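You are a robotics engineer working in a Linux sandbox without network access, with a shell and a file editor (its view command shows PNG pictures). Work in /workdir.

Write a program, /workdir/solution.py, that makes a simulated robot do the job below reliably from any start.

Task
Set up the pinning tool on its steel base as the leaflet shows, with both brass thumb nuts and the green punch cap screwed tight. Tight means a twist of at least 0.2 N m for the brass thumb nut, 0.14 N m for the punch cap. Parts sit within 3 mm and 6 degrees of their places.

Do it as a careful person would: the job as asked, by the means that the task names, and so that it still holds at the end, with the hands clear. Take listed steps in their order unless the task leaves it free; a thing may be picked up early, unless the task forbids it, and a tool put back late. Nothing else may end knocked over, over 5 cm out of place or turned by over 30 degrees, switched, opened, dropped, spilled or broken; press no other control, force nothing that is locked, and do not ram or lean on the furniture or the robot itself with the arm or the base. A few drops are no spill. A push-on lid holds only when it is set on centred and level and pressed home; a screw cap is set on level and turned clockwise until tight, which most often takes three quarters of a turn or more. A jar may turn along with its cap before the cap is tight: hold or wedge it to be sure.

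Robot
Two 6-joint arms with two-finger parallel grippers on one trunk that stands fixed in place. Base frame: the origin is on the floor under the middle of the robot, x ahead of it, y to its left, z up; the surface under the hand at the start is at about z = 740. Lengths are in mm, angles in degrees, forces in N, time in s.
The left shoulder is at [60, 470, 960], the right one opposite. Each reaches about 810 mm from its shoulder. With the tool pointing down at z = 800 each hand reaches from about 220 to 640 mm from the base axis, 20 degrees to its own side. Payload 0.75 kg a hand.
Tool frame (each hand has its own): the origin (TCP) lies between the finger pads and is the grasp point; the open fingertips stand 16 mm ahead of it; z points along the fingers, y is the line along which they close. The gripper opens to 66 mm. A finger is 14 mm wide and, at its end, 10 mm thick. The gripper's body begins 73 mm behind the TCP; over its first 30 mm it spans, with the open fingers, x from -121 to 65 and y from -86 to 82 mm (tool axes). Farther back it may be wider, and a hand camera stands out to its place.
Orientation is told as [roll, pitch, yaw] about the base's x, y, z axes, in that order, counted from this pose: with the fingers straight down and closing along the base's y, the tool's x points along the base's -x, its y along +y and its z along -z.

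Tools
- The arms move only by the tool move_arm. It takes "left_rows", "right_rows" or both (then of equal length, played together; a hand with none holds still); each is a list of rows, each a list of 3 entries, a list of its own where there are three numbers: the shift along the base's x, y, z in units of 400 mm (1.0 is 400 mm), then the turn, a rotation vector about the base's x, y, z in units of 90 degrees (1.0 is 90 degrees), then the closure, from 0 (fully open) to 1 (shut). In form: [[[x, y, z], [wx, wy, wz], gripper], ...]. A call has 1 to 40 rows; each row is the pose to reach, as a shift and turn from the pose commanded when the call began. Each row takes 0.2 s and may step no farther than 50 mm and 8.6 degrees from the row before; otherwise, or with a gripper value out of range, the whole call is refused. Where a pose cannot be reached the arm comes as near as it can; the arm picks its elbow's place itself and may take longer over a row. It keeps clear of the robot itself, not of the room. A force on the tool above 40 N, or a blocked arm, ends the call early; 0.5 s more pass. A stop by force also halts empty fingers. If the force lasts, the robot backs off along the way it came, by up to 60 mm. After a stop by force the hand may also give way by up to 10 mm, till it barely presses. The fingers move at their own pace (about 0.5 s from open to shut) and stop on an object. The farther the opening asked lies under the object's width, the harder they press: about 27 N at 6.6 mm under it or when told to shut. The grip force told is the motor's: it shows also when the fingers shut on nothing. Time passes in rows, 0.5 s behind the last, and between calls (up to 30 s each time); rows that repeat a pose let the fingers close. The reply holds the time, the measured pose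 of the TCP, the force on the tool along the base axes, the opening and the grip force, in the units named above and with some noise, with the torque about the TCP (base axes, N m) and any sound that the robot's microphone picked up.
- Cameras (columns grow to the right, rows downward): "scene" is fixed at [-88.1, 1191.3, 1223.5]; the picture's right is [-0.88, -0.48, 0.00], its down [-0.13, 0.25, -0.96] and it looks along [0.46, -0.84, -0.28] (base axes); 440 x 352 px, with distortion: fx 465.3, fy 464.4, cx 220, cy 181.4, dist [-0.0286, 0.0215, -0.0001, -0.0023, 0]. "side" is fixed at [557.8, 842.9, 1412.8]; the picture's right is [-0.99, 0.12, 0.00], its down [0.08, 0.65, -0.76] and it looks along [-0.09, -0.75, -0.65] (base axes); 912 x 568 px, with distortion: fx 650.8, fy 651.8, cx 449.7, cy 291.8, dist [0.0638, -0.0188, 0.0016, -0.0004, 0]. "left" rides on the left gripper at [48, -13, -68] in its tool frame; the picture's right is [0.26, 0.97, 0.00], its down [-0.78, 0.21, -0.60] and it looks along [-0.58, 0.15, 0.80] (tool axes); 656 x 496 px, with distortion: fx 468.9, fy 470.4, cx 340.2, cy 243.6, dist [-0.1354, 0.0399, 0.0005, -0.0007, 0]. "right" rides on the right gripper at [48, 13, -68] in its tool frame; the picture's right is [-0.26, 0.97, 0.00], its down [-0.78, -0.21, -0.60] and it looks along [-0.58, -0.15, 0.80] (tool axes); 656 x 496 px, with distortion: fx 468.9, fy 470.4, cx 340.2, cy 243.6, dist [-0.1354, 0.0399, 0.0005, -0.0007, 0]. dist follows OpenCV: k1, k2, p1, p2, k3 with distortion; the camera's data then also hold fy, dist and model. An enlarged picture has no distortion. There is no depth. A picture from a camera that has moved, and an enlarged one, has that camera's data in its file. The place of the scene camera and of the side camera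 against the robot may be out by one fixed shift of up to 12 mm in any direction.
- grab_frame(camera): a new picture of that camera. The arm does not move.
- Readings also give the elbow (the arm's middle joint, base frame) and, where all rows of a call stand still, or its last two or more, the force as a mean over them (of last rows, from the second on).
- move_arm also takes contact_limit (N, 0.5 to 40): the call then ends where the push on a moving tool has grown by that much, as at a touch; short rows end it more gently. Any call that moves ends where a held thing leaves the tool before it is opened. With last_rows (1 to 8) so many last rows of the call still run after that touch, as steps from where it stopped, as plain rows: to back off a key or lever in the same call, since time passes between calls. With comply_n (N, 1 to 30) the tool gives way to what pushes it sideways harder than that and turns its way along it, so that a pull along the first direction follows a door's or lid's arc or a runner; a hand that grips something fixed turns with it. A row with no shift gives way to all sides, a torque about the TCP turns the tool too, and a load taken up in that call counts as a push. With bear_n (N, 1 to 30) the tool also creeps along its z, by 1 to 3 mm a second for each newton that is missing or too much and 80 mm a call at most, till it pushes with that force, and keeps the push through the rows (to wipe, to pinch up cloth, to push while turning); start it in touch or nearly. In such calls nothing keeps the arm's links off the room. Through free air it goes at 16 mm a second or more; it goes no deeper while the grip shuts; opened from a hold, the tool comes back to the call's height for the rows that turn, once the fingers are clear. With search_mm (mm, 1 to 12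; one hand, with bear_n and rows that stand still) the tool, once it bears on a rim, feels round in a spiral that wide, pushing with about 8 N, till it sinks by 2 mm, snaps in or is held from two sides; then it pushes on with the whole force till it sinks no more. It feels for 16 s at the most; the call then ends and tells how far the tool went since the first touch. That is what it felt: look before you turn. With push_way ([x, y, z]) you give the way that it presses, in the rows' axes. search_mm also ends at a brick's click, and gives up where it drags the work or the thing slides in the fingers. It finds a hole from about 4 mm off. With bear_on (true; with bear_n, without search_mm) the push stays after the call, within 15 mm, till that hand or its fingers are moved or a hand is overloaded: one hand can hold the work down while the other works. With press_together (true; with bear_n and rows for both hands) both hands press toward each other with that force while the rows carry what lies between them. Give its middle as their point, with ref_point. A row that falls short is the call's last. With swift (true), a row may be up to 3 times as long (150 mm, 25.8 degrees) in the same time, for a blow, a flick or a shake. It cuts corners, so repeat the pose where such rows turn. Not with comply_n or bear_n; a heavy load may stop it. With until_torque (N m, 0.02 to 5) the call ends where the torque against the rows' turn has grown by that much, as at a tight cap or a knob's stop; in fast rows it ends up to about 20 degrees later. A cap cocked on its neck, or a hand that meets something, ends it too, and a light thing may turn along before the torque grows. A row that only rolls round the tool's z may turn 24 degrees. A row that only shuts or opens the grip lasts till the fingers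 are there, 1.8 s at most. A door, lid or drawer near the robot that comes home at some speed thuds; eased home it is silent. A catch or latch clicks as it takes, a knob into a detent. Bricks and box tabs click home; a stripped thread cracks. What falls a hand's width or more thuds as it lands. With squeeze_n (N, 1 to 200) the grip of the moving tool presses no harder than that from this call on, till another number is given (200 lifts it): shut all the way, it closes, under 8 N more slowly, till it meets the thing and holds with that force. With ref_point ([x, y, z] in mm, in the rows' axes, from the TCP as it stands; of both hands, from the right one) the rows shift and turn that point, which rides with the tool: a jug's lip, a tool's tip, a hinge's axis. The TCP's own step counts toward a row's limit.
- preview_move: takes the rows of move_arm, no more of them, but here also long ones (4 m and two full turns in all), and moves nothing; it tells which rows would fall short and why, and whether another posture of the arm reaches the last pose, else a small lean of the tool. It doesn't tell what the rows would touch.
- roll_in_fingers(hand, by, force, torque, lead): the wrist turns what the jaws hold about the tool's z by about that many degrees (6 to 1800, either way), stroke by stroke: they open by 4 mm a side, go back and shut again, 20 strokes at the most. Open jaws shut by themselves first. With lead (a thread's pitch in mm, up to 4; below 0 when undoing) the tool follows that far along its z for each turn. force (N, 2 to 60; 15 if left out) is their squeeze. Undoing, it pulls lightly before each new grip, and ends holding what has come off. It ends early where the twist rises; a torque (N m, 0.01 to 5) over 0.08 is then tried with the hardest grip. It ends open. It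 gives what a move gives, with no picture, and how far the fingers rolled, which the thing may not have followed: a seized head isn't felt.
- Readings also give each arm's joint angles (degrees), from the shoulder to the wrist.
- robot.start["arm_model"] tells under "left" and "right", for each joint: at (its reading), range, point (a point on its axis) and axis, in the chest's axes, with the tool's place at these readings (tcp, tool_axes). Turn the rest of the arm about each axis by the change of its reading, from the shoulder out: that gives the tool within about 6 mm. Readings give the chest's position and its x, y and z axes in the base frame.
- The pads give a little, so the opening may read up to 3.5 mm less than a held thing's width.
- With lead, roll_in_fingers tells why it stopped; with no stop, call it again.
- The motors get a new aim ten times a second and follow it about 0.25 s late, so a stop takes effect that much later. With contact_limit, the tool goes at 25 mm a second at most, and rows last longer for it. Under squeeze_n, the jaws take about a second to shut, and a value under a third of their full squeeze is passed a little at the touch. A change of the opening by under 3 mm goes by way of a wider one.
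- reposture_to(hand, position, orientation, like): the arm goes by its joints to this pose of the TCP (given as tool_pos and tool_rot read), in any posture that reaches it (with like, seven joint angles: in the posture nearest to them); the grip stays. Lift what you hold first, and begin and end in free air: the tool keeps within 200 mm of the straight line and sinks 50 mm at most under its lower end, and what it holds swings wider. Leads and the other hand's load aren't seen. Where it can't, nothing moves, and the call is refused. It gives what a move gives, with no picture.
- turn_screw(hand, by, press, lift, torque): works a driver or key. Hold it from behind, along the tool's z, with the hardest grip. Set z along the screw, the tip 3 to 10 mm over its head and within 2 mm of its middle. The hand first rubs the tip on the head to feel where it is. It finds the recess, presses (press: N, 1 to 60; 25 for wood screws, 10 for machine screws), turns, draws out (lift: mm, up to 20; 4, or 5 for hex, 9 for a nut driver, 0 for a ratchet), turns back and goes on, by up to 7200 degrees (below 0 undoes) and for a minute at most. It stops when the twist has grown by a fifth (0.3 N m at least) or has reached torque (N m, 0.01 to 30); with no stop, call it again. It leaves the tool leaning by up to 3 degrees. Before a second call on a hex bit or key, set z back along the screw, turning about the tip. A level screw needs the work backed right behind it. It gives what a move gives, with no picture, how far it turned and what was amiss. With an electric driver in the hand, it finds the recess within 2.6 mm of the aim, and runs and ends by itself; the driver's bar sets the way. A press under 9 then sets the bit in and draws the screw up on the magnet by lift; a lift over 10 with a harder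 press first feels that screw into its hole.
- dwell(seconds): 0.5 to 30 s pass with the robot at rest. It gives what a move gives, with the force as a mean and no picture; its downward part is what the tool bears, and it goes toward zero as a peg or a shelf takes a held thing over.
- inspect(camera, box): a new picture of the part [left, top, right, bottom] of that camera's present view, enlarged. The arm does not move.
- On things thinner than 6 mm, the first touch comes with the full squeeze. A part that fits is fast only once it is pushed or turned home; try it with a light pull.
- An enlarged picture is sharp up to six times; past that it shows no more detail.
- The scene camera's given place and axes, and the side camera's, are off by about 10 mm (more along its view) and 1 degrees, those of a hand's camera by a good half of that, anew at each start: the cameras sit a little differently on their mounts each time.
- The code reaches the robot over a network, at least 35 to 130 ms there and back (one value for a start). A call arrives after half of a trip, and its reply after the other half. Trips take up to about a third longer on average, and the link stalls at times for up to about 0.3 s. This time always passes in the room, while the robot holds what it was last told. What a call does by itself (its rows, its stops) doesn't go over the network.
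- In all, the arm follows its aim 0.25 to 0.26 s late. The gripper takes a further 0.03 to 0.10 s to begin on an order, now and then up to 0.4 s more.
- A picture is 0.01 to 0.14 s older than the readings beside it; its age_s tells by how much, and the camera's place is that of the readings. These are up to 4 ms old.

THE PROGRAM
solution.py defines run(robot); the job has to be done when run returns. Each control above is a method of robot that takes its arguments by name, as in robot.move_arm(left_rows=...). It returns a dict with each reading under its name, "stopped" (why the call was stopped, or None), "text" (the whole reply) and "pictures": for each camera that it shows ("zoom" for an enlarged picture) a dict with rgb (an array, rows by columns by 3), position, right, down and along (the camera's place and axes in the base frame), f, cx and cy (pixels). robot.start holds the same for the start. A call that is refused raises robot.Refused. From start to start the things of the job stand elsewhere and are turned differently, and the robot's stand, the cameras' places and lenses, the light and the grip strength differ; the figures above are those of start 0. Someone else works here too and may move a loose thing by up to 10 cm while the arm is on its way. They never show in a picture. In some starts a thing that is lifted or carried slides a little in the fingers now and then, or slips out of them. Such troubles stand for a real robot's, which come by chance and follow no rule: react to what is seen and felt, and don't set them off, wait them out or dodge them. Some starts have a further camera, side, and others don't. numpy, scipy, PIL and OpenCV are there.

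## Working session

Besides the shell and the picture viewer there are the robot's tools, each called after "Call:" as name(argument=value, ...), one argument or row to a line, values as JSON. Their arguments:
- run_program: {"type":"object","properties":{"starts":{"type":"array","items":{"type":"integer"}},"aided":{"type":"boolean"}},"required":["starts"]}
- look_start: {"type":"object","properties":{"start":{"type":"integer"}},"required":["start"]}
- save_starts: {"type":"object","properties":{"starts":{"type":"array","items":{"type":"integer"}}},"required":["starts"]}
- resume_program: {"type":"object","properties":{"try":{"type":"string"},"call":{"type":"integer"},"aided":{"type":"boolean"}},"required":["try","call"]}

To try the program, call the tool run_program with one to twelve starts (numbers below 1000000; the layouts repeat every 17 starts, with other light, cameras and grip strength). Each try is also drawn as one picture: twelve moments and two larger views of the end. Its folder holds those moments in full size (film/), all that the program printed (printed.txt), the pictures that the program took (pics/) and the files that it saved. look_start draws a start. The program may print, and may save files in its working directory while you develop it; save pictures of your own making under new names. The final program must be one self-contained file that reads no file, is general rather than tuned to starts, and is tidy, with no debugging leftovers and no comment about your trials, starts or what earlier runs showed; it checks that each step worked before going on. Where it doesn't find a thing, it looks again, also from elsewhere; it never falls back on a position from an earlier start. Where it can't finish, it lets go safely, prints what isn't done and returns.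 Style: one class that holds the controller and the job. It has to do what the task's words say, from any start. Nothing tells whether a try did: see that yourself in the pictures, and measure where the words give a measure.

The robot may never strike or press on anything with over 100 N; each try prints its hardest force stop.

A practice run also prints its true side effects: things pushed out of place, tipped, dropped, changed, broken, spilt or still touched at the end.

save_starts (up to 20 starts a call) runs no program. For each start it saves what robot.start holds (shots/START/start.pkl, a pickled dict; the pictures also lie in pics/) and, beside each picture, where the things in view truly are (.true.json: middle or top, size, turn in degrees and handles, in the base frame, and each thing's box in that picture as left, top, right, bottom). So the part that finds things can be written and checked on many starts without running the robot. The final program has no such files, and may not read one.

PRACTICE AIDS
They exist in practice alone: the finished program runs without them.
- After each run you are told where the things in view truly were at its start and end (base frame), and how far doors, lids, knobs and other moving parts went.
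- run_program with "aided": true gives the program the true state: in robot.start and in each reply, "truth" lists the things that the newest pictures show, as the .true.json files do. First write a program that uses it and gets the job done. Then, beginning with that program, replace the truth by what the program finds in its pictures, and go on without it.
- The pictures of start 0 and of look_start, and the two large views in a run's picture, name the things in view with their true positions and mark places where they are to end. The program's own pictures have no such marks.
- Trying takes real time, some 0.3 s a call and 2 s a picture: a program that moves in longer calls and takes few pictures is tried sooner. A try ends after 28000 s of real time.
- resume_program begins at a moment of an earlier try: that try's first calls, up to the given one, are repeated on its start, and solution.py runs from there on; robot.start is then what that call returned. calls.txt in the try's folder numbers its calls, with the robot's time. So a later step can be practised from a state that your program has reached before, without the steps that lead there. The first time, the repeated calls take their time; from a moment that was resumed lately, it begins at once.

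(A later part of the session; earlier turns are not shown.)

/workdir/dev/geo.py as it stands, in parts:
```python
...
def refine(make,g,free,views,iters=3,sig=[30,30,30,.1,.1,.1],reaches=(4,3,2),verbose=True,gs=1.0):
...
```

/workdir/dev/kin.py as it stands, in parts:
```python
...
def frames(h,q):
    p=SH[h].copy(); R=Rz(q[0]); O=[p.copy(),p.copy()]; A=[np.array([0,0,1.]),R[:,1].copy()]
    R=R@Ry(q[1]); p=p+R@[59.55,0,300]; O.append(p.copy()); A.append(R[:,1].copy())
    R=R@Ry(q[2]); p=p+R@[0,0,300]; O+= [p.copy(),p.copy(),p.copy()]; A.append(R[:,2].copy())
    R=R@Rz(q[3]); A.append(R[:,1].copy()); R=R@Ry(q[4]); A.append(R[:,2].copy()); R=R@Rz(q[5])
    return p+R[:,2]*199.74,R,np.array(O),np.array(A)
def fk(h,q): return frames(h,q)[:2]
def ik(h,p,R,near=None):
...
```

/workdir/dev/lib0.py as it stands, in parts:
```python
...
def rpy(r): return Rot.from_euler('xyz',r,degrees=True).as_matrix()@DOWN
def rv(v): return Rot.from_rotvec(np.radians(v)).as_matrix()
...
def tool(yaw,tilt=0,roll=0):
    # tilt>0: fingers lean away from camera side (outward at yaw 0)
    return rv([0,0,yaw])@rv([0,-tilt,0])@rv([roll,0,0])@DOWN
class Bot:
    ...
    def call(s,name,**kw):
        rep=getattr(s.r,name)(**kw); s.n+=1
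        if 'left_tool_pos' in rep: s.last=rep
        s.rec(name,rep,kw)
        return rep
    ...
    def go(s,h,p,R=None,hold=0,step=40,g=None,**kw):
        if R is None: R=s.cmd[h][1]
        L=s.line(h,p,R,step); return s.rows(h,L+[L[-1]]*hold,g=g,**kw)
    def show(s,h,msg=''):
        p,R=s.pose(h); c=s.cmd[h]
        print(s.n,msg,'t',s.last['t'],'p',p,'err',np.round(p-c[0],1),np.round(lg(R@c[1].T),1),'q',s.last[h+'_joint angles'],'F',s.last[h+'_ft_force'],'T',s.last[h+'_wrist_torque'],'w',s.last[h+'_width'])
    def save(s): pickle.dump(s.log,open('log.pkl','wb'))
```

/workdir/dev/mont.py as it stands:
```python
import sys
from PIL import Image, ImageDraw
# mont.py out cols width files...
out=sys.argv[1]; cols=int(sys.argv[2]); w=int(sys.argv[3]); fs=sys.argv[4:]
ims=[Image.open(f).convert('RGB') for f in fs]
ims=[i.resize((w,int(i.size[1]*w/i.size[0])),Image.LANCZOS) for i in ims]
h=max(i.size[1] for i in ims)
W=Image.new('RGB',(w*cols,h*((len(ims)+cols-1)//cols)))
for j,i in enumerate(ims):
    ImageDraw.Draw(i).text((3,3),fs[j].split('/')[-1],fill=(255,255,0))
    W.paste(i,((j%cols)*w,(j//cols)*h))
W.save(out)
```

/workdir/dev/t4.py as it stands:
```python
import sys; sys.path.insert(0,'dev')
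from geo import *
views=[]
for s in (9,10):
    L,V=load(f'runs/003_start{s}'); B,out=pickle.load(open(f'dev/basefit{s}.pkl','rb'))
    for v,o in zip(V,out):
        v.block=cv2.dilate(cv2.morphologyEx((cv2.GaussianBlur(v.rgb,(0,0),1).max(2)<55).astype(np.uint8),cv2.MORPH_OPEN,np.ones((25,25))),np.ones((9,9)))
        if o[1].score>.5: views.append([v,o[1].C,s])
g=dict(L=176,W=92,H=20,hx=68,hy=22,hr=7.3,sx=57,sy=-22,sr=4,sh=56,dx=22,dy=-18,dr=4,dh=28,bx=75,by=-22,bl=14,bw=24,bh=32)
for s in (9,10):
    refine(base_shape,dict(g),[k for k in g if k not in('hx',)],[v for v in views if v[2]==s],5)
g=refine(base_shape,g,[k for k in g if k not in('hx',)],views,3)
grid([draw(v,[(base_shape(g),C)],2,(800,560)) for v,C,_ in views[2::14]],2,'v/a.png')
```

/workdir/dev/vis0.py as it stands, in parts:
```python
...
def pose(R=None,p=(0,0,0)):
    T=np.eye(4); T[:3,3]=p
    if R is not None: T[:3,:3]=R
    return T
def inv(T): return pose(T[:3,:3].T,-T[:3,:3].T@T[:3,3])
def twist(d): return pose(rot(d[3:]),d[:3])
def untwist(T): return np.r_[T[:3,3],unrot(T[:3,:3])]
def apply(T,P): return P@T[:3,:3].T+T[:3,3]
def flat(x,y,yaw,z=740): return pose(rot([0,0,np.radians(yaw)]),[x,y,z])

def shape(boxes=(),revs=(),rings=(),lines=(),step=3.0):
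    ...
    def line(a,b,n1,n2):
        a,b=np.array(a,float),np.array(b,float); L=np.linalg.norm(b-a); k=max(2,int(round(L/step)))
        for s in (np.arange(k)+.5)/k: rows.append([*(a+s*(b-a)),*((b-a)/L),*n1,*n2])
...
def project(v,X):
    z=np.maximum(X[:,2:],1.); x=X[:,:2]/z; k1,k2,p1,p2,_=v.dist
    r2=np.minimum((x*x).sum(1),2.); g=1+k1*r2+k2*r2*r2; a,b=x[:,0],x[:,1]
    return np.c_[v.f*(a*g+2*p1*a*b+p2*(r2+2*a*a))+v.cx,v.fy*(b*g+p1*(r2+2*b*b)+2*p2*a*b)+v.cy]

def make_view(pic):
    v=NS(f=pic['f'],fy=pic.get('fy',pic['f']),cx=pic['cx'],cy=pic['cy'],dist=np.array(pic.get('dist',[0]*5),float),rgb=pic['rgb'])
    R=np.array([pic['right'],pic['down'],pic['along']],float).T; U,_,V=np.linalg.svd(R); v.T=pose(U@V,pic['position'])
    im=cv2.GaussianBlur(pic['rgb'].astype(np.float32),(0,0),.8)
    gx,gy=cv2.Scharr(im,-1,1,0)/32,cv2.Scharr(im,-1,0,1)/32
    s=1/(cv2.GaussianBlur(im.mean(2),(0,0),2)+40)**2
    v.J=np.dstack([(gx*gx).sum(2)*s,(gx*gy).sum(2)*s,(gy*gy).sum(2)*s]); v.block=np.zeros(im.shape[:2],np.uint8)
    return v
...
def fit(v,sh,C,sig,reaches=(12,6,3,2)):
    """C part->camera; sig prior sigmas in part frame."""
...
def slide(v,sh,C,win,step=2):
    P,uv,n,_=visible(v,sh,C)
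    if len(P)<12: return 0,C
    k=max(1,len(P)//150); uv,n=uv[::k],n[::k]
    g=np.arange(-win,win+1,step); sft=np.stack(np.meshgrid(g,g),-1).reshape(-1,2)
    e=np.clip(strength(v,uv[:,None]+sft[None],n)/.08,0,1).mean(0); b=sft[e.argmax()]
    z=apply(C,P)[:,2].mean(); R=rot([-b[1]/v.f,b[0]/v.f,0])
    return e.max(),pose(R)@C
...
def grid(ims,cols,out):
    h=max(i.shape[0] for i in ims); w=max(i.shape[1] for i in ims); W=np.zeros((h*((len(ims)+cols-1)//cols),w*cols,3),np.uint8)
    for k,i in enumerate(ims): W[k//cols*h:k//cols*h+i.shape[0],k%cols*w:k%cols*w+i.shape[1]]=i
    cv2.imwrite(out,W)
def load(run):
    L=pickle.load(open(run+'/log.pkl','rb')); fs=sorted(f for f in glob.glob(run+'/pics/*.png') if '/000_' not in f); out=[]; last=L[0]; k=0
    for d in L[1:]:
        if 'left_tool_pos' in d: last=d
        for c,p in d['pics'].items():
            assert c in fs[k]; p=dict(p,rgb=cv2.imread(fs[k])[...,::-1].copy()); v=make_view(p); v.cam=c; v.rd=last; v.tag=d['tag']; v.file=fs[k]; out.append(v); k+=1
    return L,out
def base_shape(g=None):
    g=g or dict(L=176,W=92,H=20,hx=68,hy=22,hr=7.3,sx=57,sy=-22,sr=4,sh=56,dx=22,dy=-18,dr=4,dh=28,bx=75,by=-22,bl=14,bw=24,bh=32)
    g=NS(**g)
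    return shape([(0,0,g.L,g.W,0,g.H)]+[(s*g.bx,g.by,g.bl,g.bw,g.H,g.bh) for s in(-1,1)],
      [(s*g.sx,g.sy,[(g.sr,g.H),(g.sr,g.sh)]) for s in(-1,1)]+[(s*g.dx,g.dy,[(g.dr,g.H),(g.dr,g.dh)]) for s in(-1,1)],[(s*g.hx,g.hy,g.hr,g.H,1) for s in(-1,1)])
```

View /workdir/v/a.png

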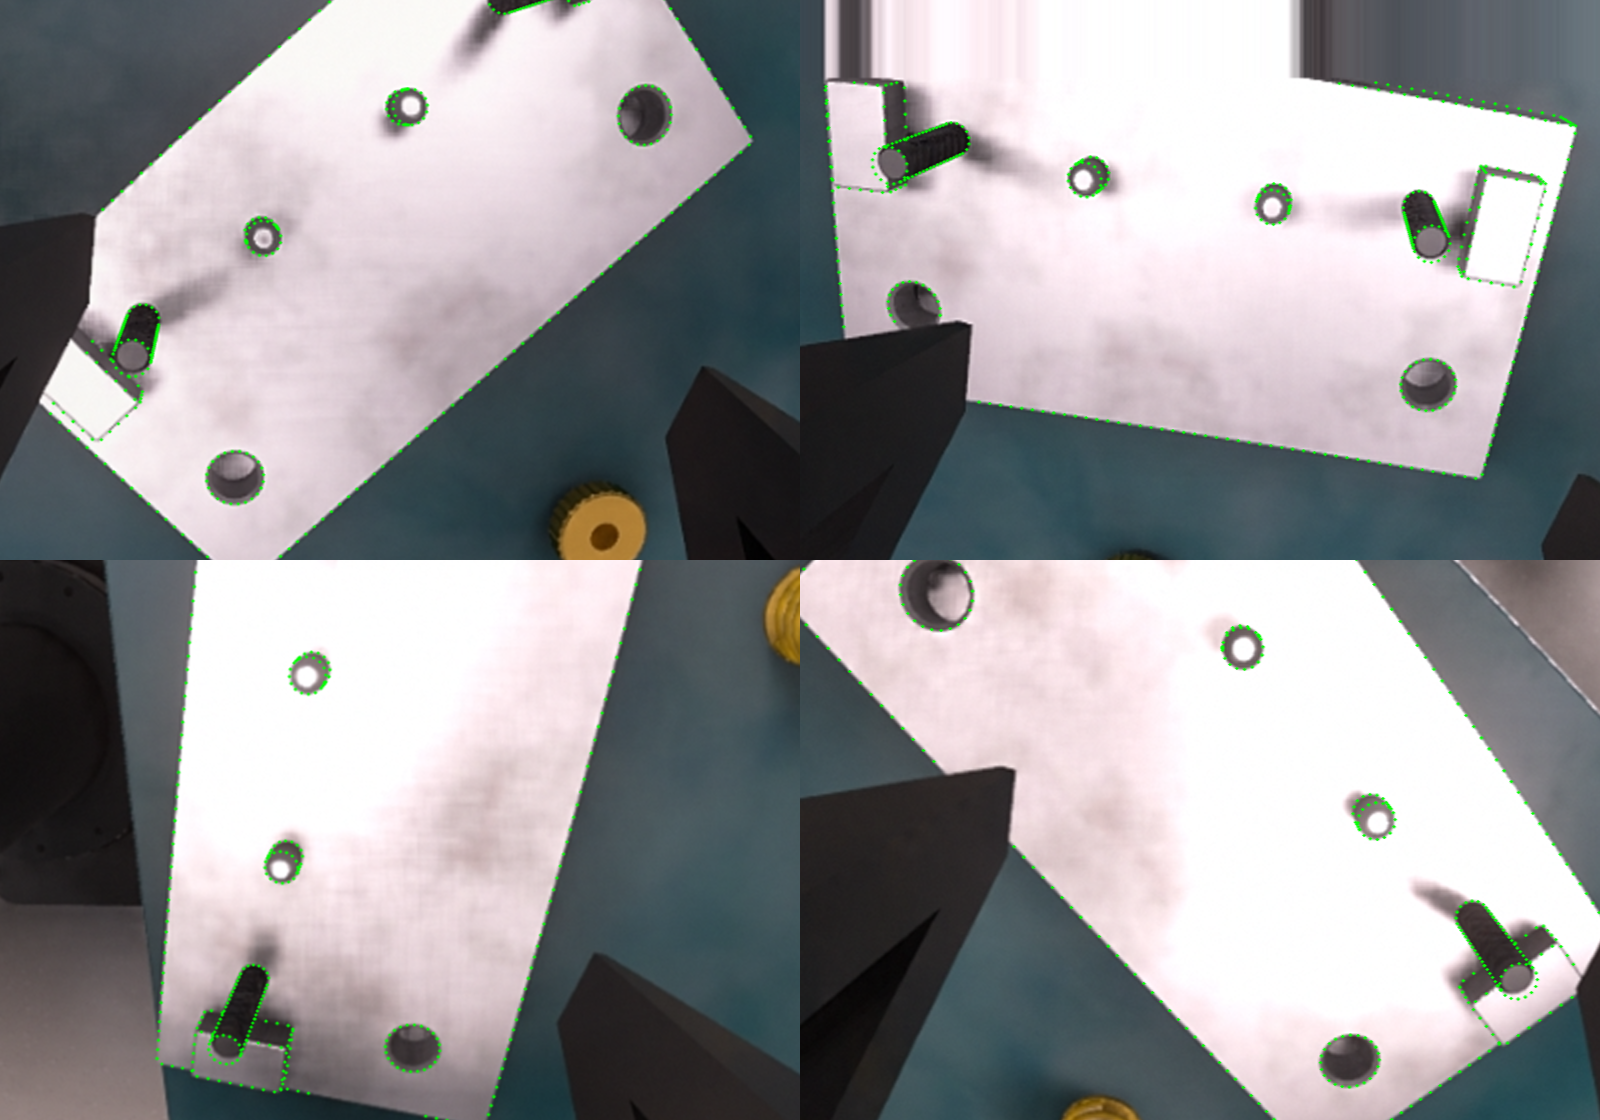

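```bash
cd /workdir; python3 - <<'E'
s=open('dev/vis0.py').read()
s=s.replace("s=1/(cv2.GaussianBlur(im.mean(2),(0,0),2)+40)**2","s=1/(cv2.GaussianBlur(im.mean(2),(0,0),8)+40)**2")
s=s[:s.index('def base_shape')]+'''
G_BASE=dict(L=176,W=92,H=20,hx=68,hy=22,hr=7.2,sx=56,sy=-22,sr=3.9,sh=55,st=3,sk=56,dx=22,dy=-18,dr=4,dh=27.5,dt=2.4,dk=30,bx=75,by=-22,bl=14,bw=24,bh=32)
def base_shape(g=None):
    g=NS(**(g or G_BASE))
    return shape([(0,0,g.L,g.W,0,g.H)]+[(s*g.bx,g.by,g.bl,g.bw,g.H,g.bh) for s in(-1,1)],
      [(s*g.sx,g.sy,[(g.sr,g.H),(g.sr,g.sh),(g.st,g.sk)]) for s in(-1,1)]+[(s*g.dx,g.dy,[(g.dr,g.H),(g.dr,g.dh),(g.dt,g.dk)]) for s in(-1,1)],[(s*g.hx,g.hy,g.hr,g.H,1) for s in(-1,1)])
'''
open('dev/vis0.py','w').write(s)
s=open('dev/t4.py').read()
s=s[:s.index('g=dict')]+'''g=dict(G_BASE)
for s in (9,10):
    refine(base_shape,dict(g),[k for k in g if k not in('hx','H')],[v for v in views if v[2]==s],5)
sh=base_shape()
out=[(v.T,fit(v,sh,C,[30,30,30,.1,.1,.1],(4,3,2)),v.rd,s) for v,C,s in views]
pickle.dump(out,open('dev/basefit.pkl','wb'))
'''
open('dev/t4.py','w').write(s)
E
time python3 dev/t4.py
cat > dev/t5.py <<'E'
import sys; sys.path.insert(0,'dev')
from vis0 import *
import kin
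from lib0 import rpy
from scipy.optimize import least_squares
from plot import plot
np.set_printoptions(precision=2,suppress=True,linewidth=170)
out=pickle.load(open('dev/basefit.pkl','rb'))
def grav(q):
    p,R,O,A=kin.frames('left',q)
    cs=[(O[1]+O[2])/2,O[2]+(O[3]-O[2])*.55,O[3]+R[:,2]*90]; ms=[0.8,1.1,1.0]
    tq=np.zeros(6)
    for j in range(6):
        for c,m,first in zip(cs,ms,(1,2,5)):
            if j<=first: tq[j]+=A[j]@np.cross((c-O[j])/1000,[0,0,-9.8*m])
    return tq
PL=[]
for s in (9,10):
    D=[o for o in out if o[3]==s]; B0=pickle.load(open(f'dev/basefit{s}.pkl','rb'))[0]
    Q=[kin.ik('left',np.array(o[2]['left_tool_pos']),rpy(o[2]['left_tool_rot'])) for o in D]
    M=[inv(pose(*kin.fk('left',q)[::-1]))@o[0] for q,o in zip(Q,D)]
    print('mount',M[0][:3,3],np.std([m[:3,3] for m in M],0))
    G=[grav(q) for q in Q]
    def pred(x,i):
        q=Q[i]+x[:6]+np.r_[0,x[15:19]*G[i][1:5],0]
        p,R=kin.fk('left',q)
        return pose(R,p)@M[i]@twist(np.r_[x[6:9],np.radians(x[9:12])]), B0@flat(x[12],x[13],x[14],x[19])
    def res(x,raw=False):
        o=[]
        for i,d in enumerate(D):
            Tc,B=pred(x,i); f=d[1]
            e=untwist(inv(f.C)@inv(Tc)@B)
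            if raw: o.append(np.r_[e[:3],np.degrees(e[3:])]); continue
            o+=list(e/np.r_[.3,.3,.5,[np.radians(.15)]*3])
        if raw: return np.array(o)
        return np.r_[o,x/prior]
    for name,prior in (('off',np.r_[[3]*6,[5]*3,[1]*3,.3,.3,.3,[1e-3]*4,1e-3]),('off+grav',np.r_[[3]*6,[5]*3,[1]*3,.3,.3,.3,[1]*4,1e-3])):
        r=least_squares(res,np.zeros(20),x_scale=prior); e=res(r.x,True)
        print(s,name,r.x,'\n  rms',e.std(0))
    print(e[:12])
E
python3 dev/t5.py
```

```text
score 0.861 26 {'L': 176.16, 'W': 92.13, 'hy': 22.01, 'hr': 7.22, 'sx': 56.09, 'sy': -21.92, 'sr': 3.86, 'sh': 54.01, 'st': 2.93, 'sk': 55.81, 'dx': 22.03, 'dy': -18.0, 'dr': 3.99, 'dh': 27.7, 'dt': 2.14, 'dk': 29.09, 'bx': 75.2, 'by': -21.84, 'bl': 13.74, 'bw': 23.99, 'bh': 31.56}
score 0.857 25 {'L': 176.43, 'W': 92.3, 'hy': 22.01, 'hr': 7.19, 'sx': 56.14, 'sy': -21.9, 'sr': 3.81, 'sh': 54.02, 'st': 2.88, 'sk': 55.81, 'dx': 22.04, 'dy': -17.97, 'dr': 3.95, 'dh': 27.75, 'dt': 2.15, 'dk': 28.92, 'bx': 75.2, 'by': -21.84, 'bl': 13.68, 'bw': 24.0, 'bh': 31.57}
mount [ 48.24 -12.82 -67.5 ] [0.36 0.25 0.2 ]
9 off [-0.85 -0.1   0.24  2.06 -0.64 -1.46  0.75 -0.25 -4.92 -0.1   0.24 -0.01 -0.25 -0.21 -0.22  0.    0.   -0.    0.   -0.  ] 
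  rms [0.27 0.24 0.27 0.12 0.06 0.07]
9 off+grav [-0.85 -0.18  0.23  2.06 -0.64 -1.45  0.75 -0.22 -4.98 -0.09  0.25 -0.03 -0.24 -0.2  -0.22  0.01  0.   -0.06  0.06 -0.  ] 
  rms [0.27 0.23 0.25 0.12 0.06 0.07]
[[-0.07  0.07  0.38 -0.11  0.14  0.06]
 [-0.09  0.04 -0.08 -0.08 -0.02  0.02]
 [ 0.71  0.7  -0.1   0.21 -0.09  0.01]
 [-0.01  0.08  0.11 -0.05  0.02  0.08]
 [ 0.04 -0.    0.03  0.08  0.02  0.05]
 [ 0.13  0.    0.02 -0.03  0.06 -0.03]
 [-0.05 -0.16  0.07 -0.11  0.05  0.06]
 [-0.04 -0.06  0.02  0.02  0.04 -0.01]
 [-0.07  0.16 -0.12  0.01  0.03  0.03]
 [-0.01  0.05  0.    0.07  0.17 -0.02]
 [-0.14 -0.05  0.   -0.02  0.01  0.05]
 [ 0.14  0.21 -0.39  0.19  0.    0.  ]]
mount [ 47.23 -12.46 -67.73] [0.21 0.34 0.44]
10 off [ 1.49 -0.66  0.27 -4.52  0.06  0.94 -0.92 -0.34 -5.39  0.73  0.14 -0.19  0.84  0.91  0.37  0.    0.    0.   -0.   -0.  ] 
  rms [0.56 0.34 0.54 0.2  0.11 0.1 ]
10 off+grav [ 1.49 -1.39  0.32 -4.51  0.13  0.96 -1.   -1.16 -4.21  0.75  0.17 -0.25  0.22  0.18  0.41  0.05  0.04  0.68  0.18 -0.  ] 
  rms [0.47 0.37 0.53 0.2  0.12 0.09]
[[-0.31 -0.   -0.21 -0.29 -0.02 -0.05]
 [ 0.24  0.31  0.35  0.05 -0.1  -0.04]
 [ 1.32  0.59  0.67  0.3  -0.38  0.27]
 [-0.1  -0.35 -0.14 -0.39  0.   -0.06]
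 [-0.05  0.17 -0.1   0.09 -0.32  0.01]
 [-0.68  0.03 -0.56  0.02 -0.08  0.02]
 [ 0.13 -0.11  0.27 -0.36 -0.15 -0.03]
 [ 0.21 -0.5  -0.58 -0.09 -0.23 -0.05]
 [ 0.26  0.7   0.8  -0.15 -0.04 -0.02]
 [ 0.13 -0.12 -0.24 -0.01 -0.36 -0.08]
 [ 0.64 -0.06  0.5  -0.14  0.01 -0.11]
 [-0.48  0.13 -0.07 -0.24 -0.04 -0.03]]
real	0m22.071s
user	0m21.580s
sys	0m0.573s
```

```bash
cd /workdir; cat > dev/t6.py <<'E'
import sys; sys.path.insert(0,'dev')
from vis0 import *
from lib0 import rpy
np.set_printoptions(precision=4,suppress=True,linewidth=170)
ims=[]
for h in ('left','right'):
    Ms=[]
    for s in range(17):
        d=pickle.load(open(f'shots/{s}/start.pkl','rb')); v=make_view(d['pictures'][h])
        M=inv(pose(rpy(d[h+'_tool_rot']),d[h+'_tool_pos']))@v.T; Ms.append(M)
        if h=='left' and s<12: ims.append(cv2.resize((255*(v.rgb[...,::-1]/255.)**.6).astype(np.uint8),None,fx=.7,fy=.7,interpolation=cv2.INTER_AREA))
    print(np.mean(Ms,0)[:3],np.std(Ms,0)[:3])
grid(ims,4,'v/a.png')
E
python3 dev/t6.py
```

```text
[[  0.2558  -0.7757  -0.577   47.3888]
 [  0.9667   0.2051   0.1528 -12.6767]
 [ -0.0002  -0.5969   0.8023 -67.647 ]] [[0.0012 0.0005 0.0006 0.3803]
 [0.0003 0.0013 0.0009 0.2982]
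 [0.0011 0.0005 0.0004 0.1332]]
[[ -0.2559  -0.7756  -0.577   47.4503]
 [  0.9667  -0.2056  -0.1524  12.5357]
 [ -0.0005  -0.5968   0.8024 -68.2053]] [[0.0011 0.0006 0.0006 0.2432]
 [0.0003 0.0012 0.0007 0.1945]
 [0.0007 0.0007 0.0005 0.1261]]
```

View /workdir/v/a.png

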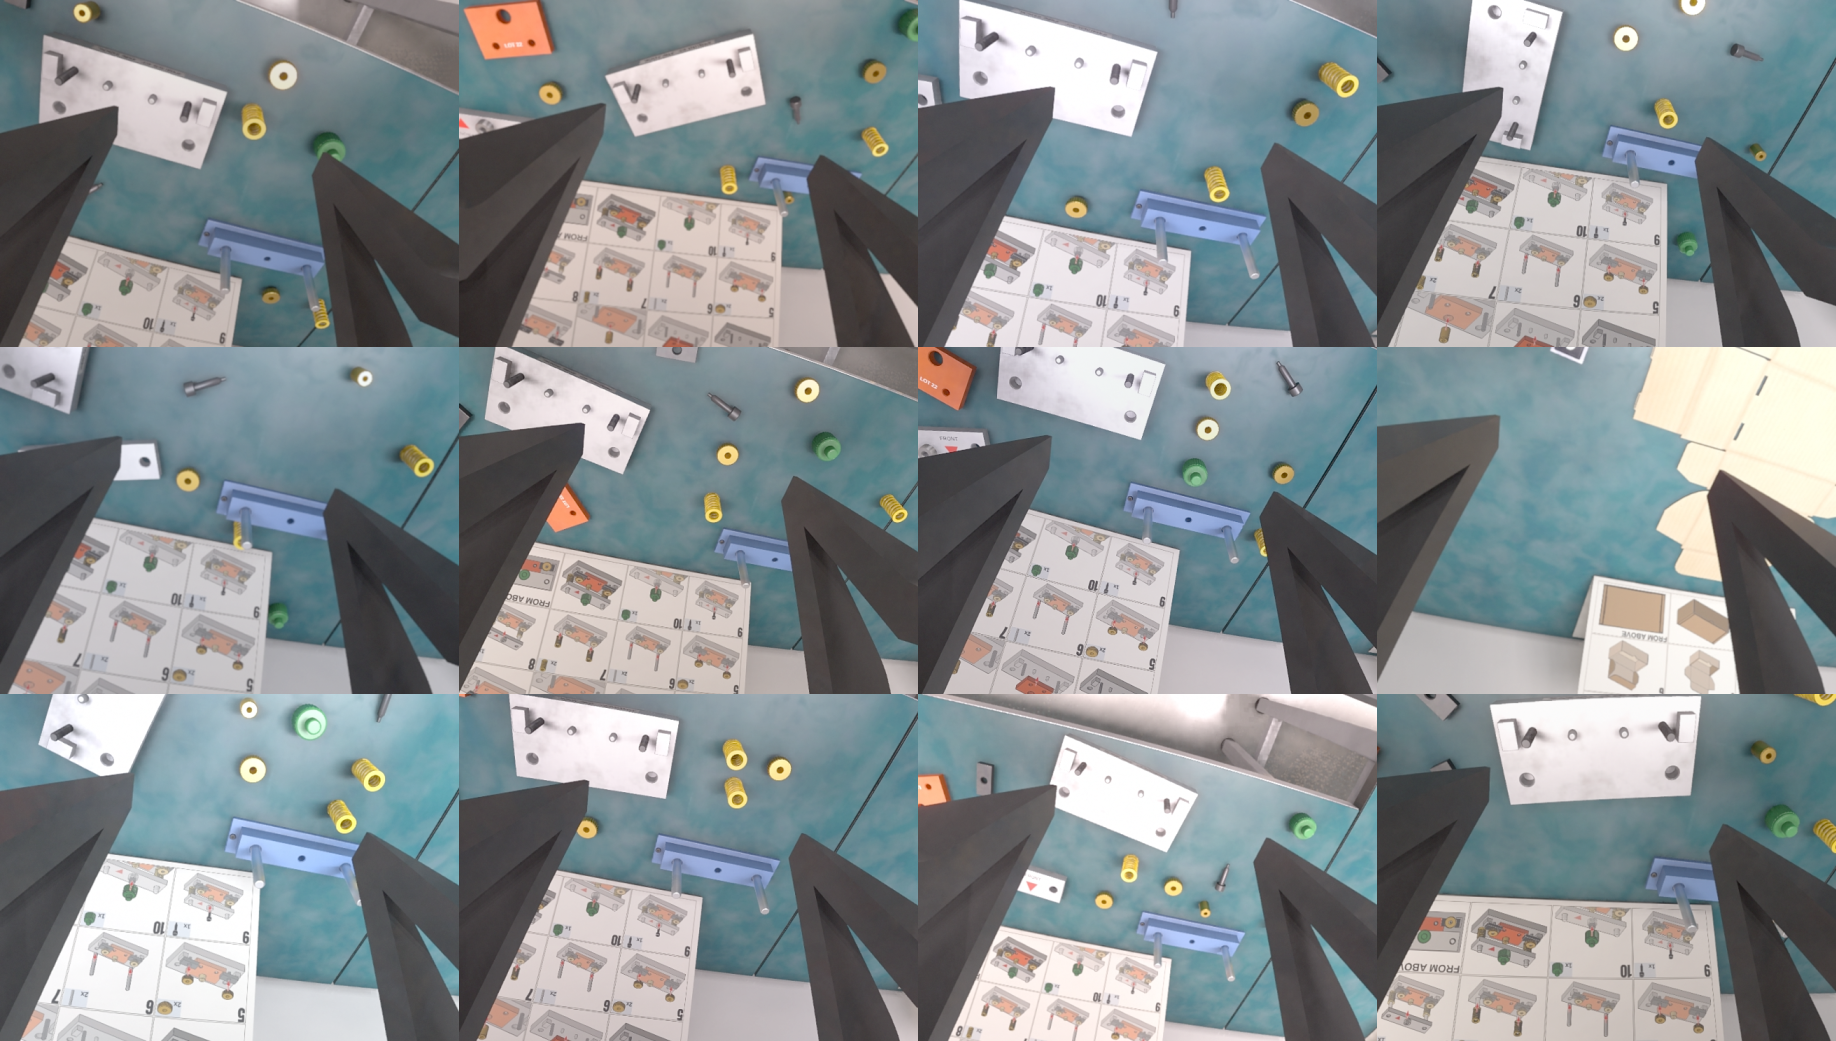

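```bash
cd /workdir; cat > dev/t7.py <<'E'
import json,glob,pickle,numpy as np
names=['tool base','nest block','anvil bush','strap clamp','brass thumb nut','guide pillar','die spring','top bar','punch','punch cap']
oth={}
def add(T):
    P=[o['centre'] for o in T if o['name']=='guide pillar']
    if len({tuple(p) for p in P})<2: return
    r=np.mean(np.unique(P,axis=0),0)
    for o in T:
        if o['name'] not in names: oth.setdefault(o['name'],set()).add((tuple(np.array(o['centre'])-[r[0],r[1],0]),str(o.get('size')),o.get('yaw'),o.get('tilt')))
for s in range(17): add(sum([json.load(open(f))['things'] for f in glob.glob(f'shots/{s}/pics/*.true.json')],[]))
for f in glob.glob('runs/*/log.pkl'):
    add(sum([d.get('truth',[]) for d in pickle.load(open(f,'rb'))],[]))
for k,v in oth.items(): print(k,[([float(a) for a in x[0]],)+x[1:] for x in list(v)[:2]],len(v))
E
python3 dev/t7.py
cat > solution.py <<'E'
import sys,time; sys.path.insert(0,'/workdir/dev')
from lib0 import *
import kin
def run(robot):
    b=Bot(robot); h='left'
    b.go('right',[330,-350,1000],tool(0))
    P=np.array([400,330,930.])
    side=robot.start['pictures']['side']
    def zoom(p,s=125):
        v=p-side['position']; u=np.array([v@side['right'],v@side['down']])/(v@side['along'])*side['f']+[side['cx'],side['cy']]
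        b.call('inspect',camera='side',box=[int(max(0,u[0]-s*1.5)),int(max(0,u[1]-s)),int(u[0]+s*1.5),int(u[1]+s)])
    b.go(h,[430,300,930],tool(0))
    b.tag='fingers'
    for g in (0,.25,.5,.75,1,0):
        b.go(h,b.cmd[h][0],g=g,hold=3); b.call('grab_frame',camera=h)
    b.tag='body'
    b.go(h,[470,230,900],tool(0))
    for yaw in (15,-30,-75,-120,-165):
        b.go(h,b.cmd[h][0],tool(yaw),hold=1); zoom(b.pose(h)[0]+[0,0,70],130)
    b.go(h,[330,200,930],tool(-80)); b.go(h,[330,200,930],tool(0))
    # right camera looks at the left gripper
    b.go(h,[400,60,900],tool(0))
    R=rv([0,0,90])@tool(0,40)
    b.go('right',[370,-230,1000],tool(30)); b.go('right',[385,-150,985],R,hold=1)
    b.tag='cross'
    for yaw in (45,0,-45,-90,-135,-180):
        b.go(h,b.cmd[h][0],tool(yaw),hold=1); b.call('grab_frame',camera='right'); b.show(h); b.show('right')
    b.save()
E
```

```text
yellow plug [([-221.0, -619.0, 746.0], '[12.0, 12.0, 52.0]', 0.0, 90)] 1
blue plug [([-186.0, -631.0, 746.0], '[12.0, 12.0, 52.0]', 0.0, 90)] 1
white plug [([-114.0, -619.0, 746.0], '[12.0, 12.0, 52.0]', -180.0, 90)] 1
green plug [([-81.0, -631.0, 746.0], '[12.0, 12.0, 52.0]', 0.0, 90)] 1
jack board [([-291.0, 425.0, 748.0], '[38.0, 50.0, 17.0]', -98.0, 0)] 1
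brown mailer right inner wall [([-271.0, 546.0, 741.0], 'None', None, None)] 1
leaflet [([169.0, -210.0, 873.0], '[420.0, 193.0, 265.0]', -90.0, 0), ([169.0, -223.0, 873.0], '[420.0, 193.0, 265.0]', -89.0, 0)] 2
```

Call:
run_program(
  starts=[9],
)

```text
start 9: the program ran to its end; ended at 50 s after 42 calls; force stops 0; side effects: none; picture: runs/005_start9/film.png
truly, at the start (base frame, mm): tool base middle [450.0, 126.0, 768.0], turned -86.0 degrees; nest block middle [398.0, -57.0, 746.0], turned 90.0 degrees; anvil bush middle [347.0, 191.0, 752.0], turned 128.0 degrees; strap clamp middle [384.0, -242.0, 744.0], turned 8.0 degrees; guide pillar middle [576.0, 368.0, 788.0], turned -90.0 degrees; die spring middle [461.0, 295.0, 760.0], turned -178.0 degrees; strap clamp middle [362.0, 40.0, 744.0], turned -88.0 degrees; guide pillar middle [576.0, 252.0, 788.0], turned -90.0 degrees; die spring middle [417.0, 279.0, 760.0], turned 107.0 degrees; top bar middle [550.0, -72.0, 752.0], turned -179.0 degrees; punch middle [533.0, 428.0, 746.0], turned -92.0 degrees; brass thumb nut middle [561.0, 127.0, 747.0], turned -102.0 degrees; brass thumb nut middle [422.0, 339.0, 747.0], turned -85.0 degrees; punch cap middle [325.0, -28.0, 757.0], turned 126.0 degrees; yellow plug middle [355.0, -309.0, 746.0], turned 0.0 degrees; blue plug middle [390.0, -321.0, 746.0], turned 0.0 degrees
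truly, at the end (base frame, mm): tool base middle [450.0, 126.0, 768.0], turned -86.0 degrees; nest block middle [398.0, -57.0, 746.0], turned 90.0 degrees; anvil bush middle [347.0, 191.0, 752.0], turned 128.0 degrees; strap clamp middle [384.0, -242.0, 744.0], turned 8.0 degrees; guide pillar middle [576.0, 368.0, 788.0], turned -90.0 degrees; die spring middle [461.0, 295.0, 760.0], turned -178.0 degrees; strap clamp middle [362.0, 40.0, 744.0], turned -88.0 degrees; guide pillar middle [576.0, 252.0, 788.0], turned -90.0 degrees; die spring middle [417.0, 279.0, 760.0], turned 107.0 degrees; top bar middle [550.0, -72.0, 752.0], turned -179.0 degrees; punch middle [533.0, 428.0, 746.0], turned -92.0 degrees; brass thumb nut middle [561.0, 127.0, 747.0], turned -102.0 degrees; brass thumb nut middle [422.0, 339.0, 747.0], turned -85.0 degrees; punch cap middle [325.0, -28.0, 757.0], turned 126.0 degrees; yellow plug middle [355.0, -309.0, 746.0], turned 0.0 degrees; blue plug middle [390.0, -321.0, 746.0], turned 0.0 degrees
32  t 39.3 p [399.3  64.3 897.7] err [-0.7  4.3 -2.3] [ 1.2 -0.4 -0.3] q [50.5, 39.4, 0.0, 61.4, -1.0, 79.9, 95.4] F [-2.4, 1.5, 0.0] T [0.04, -0.03, -0.03] w 66.2
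32  t 39.3 p [ 383.2 -150.4  990.5] err [-1.8 -0.4  5.5] [0.3 1.5 0.9] q [30.1, 7.9, 0.0, 102.9, 43.4, 56.8, -80.9] F [-0.6, -0.2, 0.6] T [-0.01, -0.04, -0.06] w 66.0
34  t 41.5 p [398.2  60.7 897.2] err [-1.8  0.7 -2.8] [ 0.2 -0.1  0.3] q [50.5, 39.5, 0.0, 61.3, -0.2, 79.3, 50.8] F [1.1, -1.2, 0.1] T [0.02, 0.0, 0.02] w 66.2
34  t 41.5 p [ 383.3 -150.5  990.4] err [-1.7 -0.5  5.4] [0.3 1.6 1. ] q [30.0, 7.9, 0.0, 102.9, 43.4, 56.8, -80.9] F [-0.5, 0.2, 0.4] T [-0.03, -0.01, -0.04] w 66.0
36  t 43.6 p [396.   60.6 896.2] err [-4.   0.6 -3.8] [-0.1  0.8 -0.1] q [50.3, 39.5, 0.0, 61.5, 0.8, 79.4, 5.1] F [-1.8, 1.8, -0.6] T [-0.02, -0.01, -0.03] w 66.2
36  t 43.6 p [ 383.3 -150.5  990.2] err [-1.7 -0.5  5.2] [0.3 1.6 1. ] q [30.0, 7.9, 0.0, 102.9, 43.4, 56.8, -80.9] F [-1.2, -0.6, 0.6] T [0.01, -0.01, -0.02] w 66.0
38  t 45.8 p [395.2  61.6 897.9] err [-4.8  1.6 -2.1] [0.1 1.8 0. ] q [50.1, 39.8, 0.0, 60.7, 1.3, 80.8, -40.1] F [-2.4, 2.7, 0.0] T [0.0, -0.05, 0.01] w 66.2
38  t 45.8 p [ 383.4 -150.6  990.1] err [-1.6 -0.6  5.1] [0.3 1.6 1. ] q [30.0, 7.9, 0.0, 102.9, 43.4, 56.8, -81.0] F [-0.5, -0.3, 0.5] T [0.0, -0.03, -0.05] w 66.0
40  t 48.0 p [396.5  61.5 897.6] err [-3.5  1.5 -2.4] [0.9 2.2 0.3] q [50.1, 40.7, 0.0, 59.2, 1.0, 82.2, -84.8] F [-1.8, 0.8, 0.6] T [-0.03, 0.03, -0.02] w 66.2
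40  t 48.0 p [ 383.4 -150.5  990. ] err [-1.6 -0.5  5. ] [0.3 1.6 0.9] q [30.0, 7.9, 0.0, 102.9, 43.4, 56.8, -81.0] F [-1.1, 0.0, 0.4] T [-0.02, -0.01, -0.04] w 66.0
42  t 50.2 p [398.4  63.8 897.9] err [-1.6  3.8 -2.1] [2.  1.9 0.4] q [50.1, 41.3, 0.0, 58.1, 0.2, 83.4, -129.6] F [-2.1, 3.3, -0.3] T [-0.04, -0.02, 0.0] w 66.2
42  t 50.2 p [ 383.5 -150.5  989.9] err [-1.5 -0.5  4.9] [0.3 1.7 0.9] q [30.0, 8.0, 0.0, 102.9, 43.4, 56.8, -81.0] F [-1.1, -0.1, 1.0] T [0.01, -0.03, 0.02] w 66.0
```

```bash
cd /workdir; python3 dev/mont.py v/a.png 3 600 $(ls runs/005_start9/pics/*zoom.png | head -3) $(ls runs/005_start9/pics/*right.png | tail -6)
```

```text
(no output)
```

View /workdir/v/a.png

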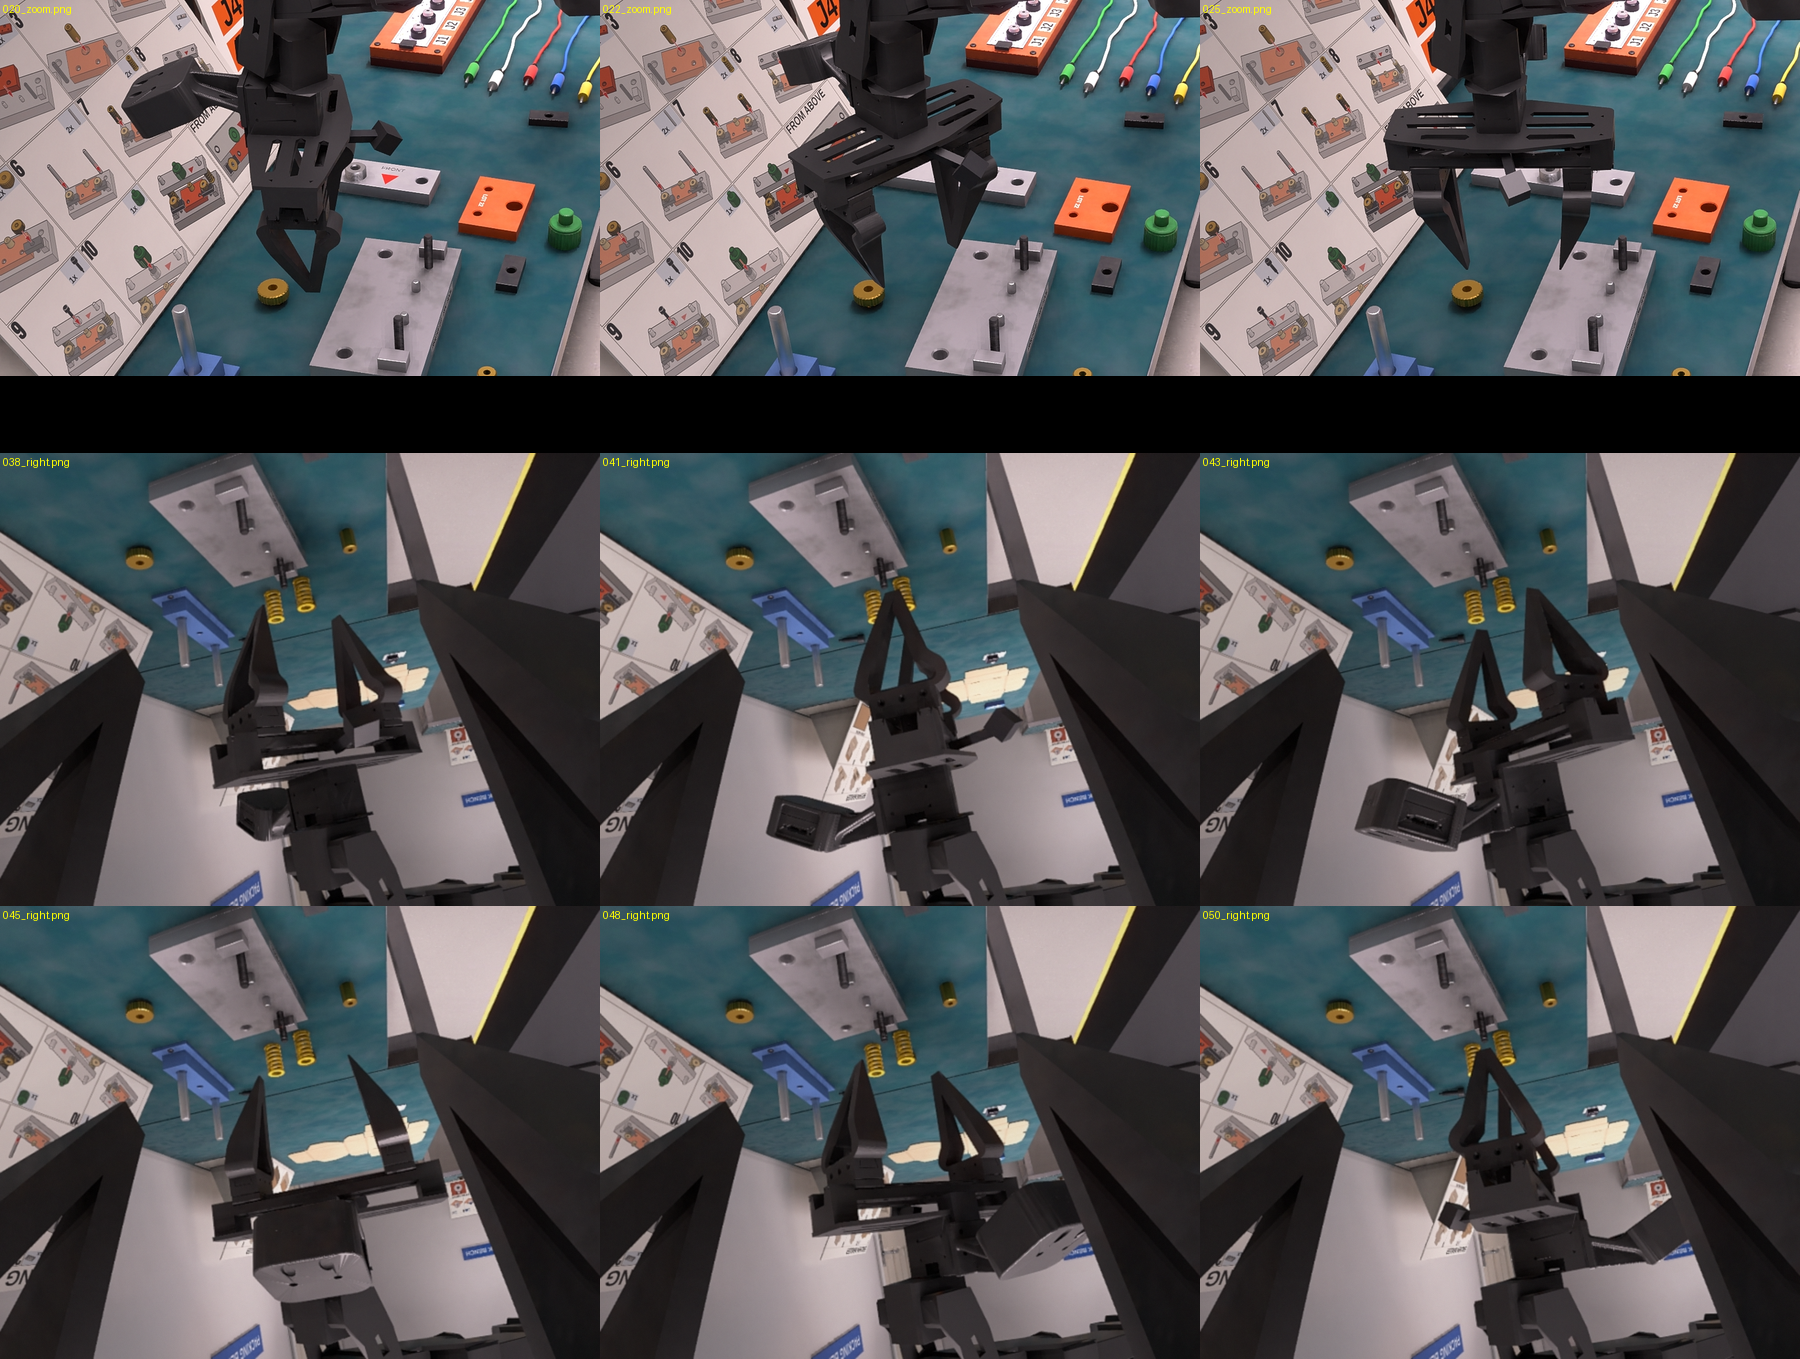

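```bash
cd /workdir; cat > dev/t8.py <<'E'
import sys; sys.path.insert(0,'dev')
from vis0 import *
import kin
from lib0 import rpy
np.set_printoptions(precision=1,suppress=True,linewidth=170)
L,V=load('runs/005_start9'); B=flat(449.75,125.8,-86.22); sh=base_shape()
off=np.array([-0.85,-0.1,0.24,2.06,-0.64,-1.46])
Z=[]
for v in V:
    if v.tag=='fingers': continue
    best=max((slide(v,sh,inv(v.T)@B@flat(0,0,a,0),60,3) for a in(-2,0,2)),key=lambda r:r[0])
    f=fit(v,sh,best[1],[15,15,15,.03,.03,.03],(14,8,4,3,2))
    q=kin.ik('left',np.array(v.rd['left_tool_pos']),rpy(v.rd['left_tool_rot'])); p,R=kin.fk('left',q+off)
    v.Ct=f.C@inv(B)@pose(R,p); print(v.cam,round(f.score,2)); Z.append(v)
# visual hull by dark pixels
xs=np.arange(-140,80,2.);ys=np.arange(-100,100,2.);zs=np.arange(-215,24,2.)
G=np.stack(np.meshgrid(xs,ys,zs,indexing='ij'),-1).reshape(-1,3); cnt=np.zeros(len(G))
for v in Z:
    im=cv2.GaussianBlur(v.rgb,(0,0),.8).astype(float); dark=((im.max(2)<(80 if v.cam=='zoom' else 100))&(im[...,0]>.8*im[...,2]))
    dark=cv2.dilate(dark.astype(np.uint8),np.ones((3,3)))
    uv=np.round(project(v,apply(v.Ct,G))).astype(int); H,W=dark.shape; ins=(uv[:,0]>=0)&(uv[:,0]<W)&(uv[:,1]>=0)&(uv[:,1]<H)
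    cnt[ins]+=dark[uv[ins,1],uv[ins,0]]==0
occ=(cnt<=1).reshape(len(xs),len(ys),len(zs))
ims=[]
for ax,(a,b) in ((1,(xs,zs)),(0,(ys,zs)),(2,(xs,ys))):
    o=occ if ax!=2 else occ[:,:,zs>-110]
    m=np.clip(o.sum(ax)*25,0,200).T.astype(np.uint8); im=cv2.cvtColor(cv2.resize(255-m,None,fx=6,fy=6,interpolation=0),cv2.COLOR_GRAY2BGR)
    for t in range(-200,200,20):
        x=int((t-a[0]+1)*3); y=int((t-b[0]+1)*3); cv2.line(im,(x,0),(x,2000),(0,0,255) if t==0 else (255,180,180)); cv2.line(im,(0,y),(2000,y),(0,0,255) if t==0 else (255,180,180)); cv2.putText(im,str(t),(x+1,10),0,.35,(0,0,200)); cv2.putText(im,str(t),(0,y-2),0,.35,(0,0,200))
    ims.append(im)
grid(ims,3,'v/a.png')
F=[v for v in V if v.tag=='fingers']; print([v.rd['left_width'] for v in F])
grid([(255*(v.rgb[...,::-1]/255.)**.55).astype(np.uint8) for v in F],3,'v/b.png')
E
python3 dev/t8.py
```

```text
zoom 0.8
zoom 0.8
zoom 0.79
zoom 0.76
zoom 0.8
right 0.79
right 0.78
right 0.78
right 0.78
right 0.79
right 0.78
[66.1, 50.1, 32.9, 16.9, 0.0, 66.2]
```

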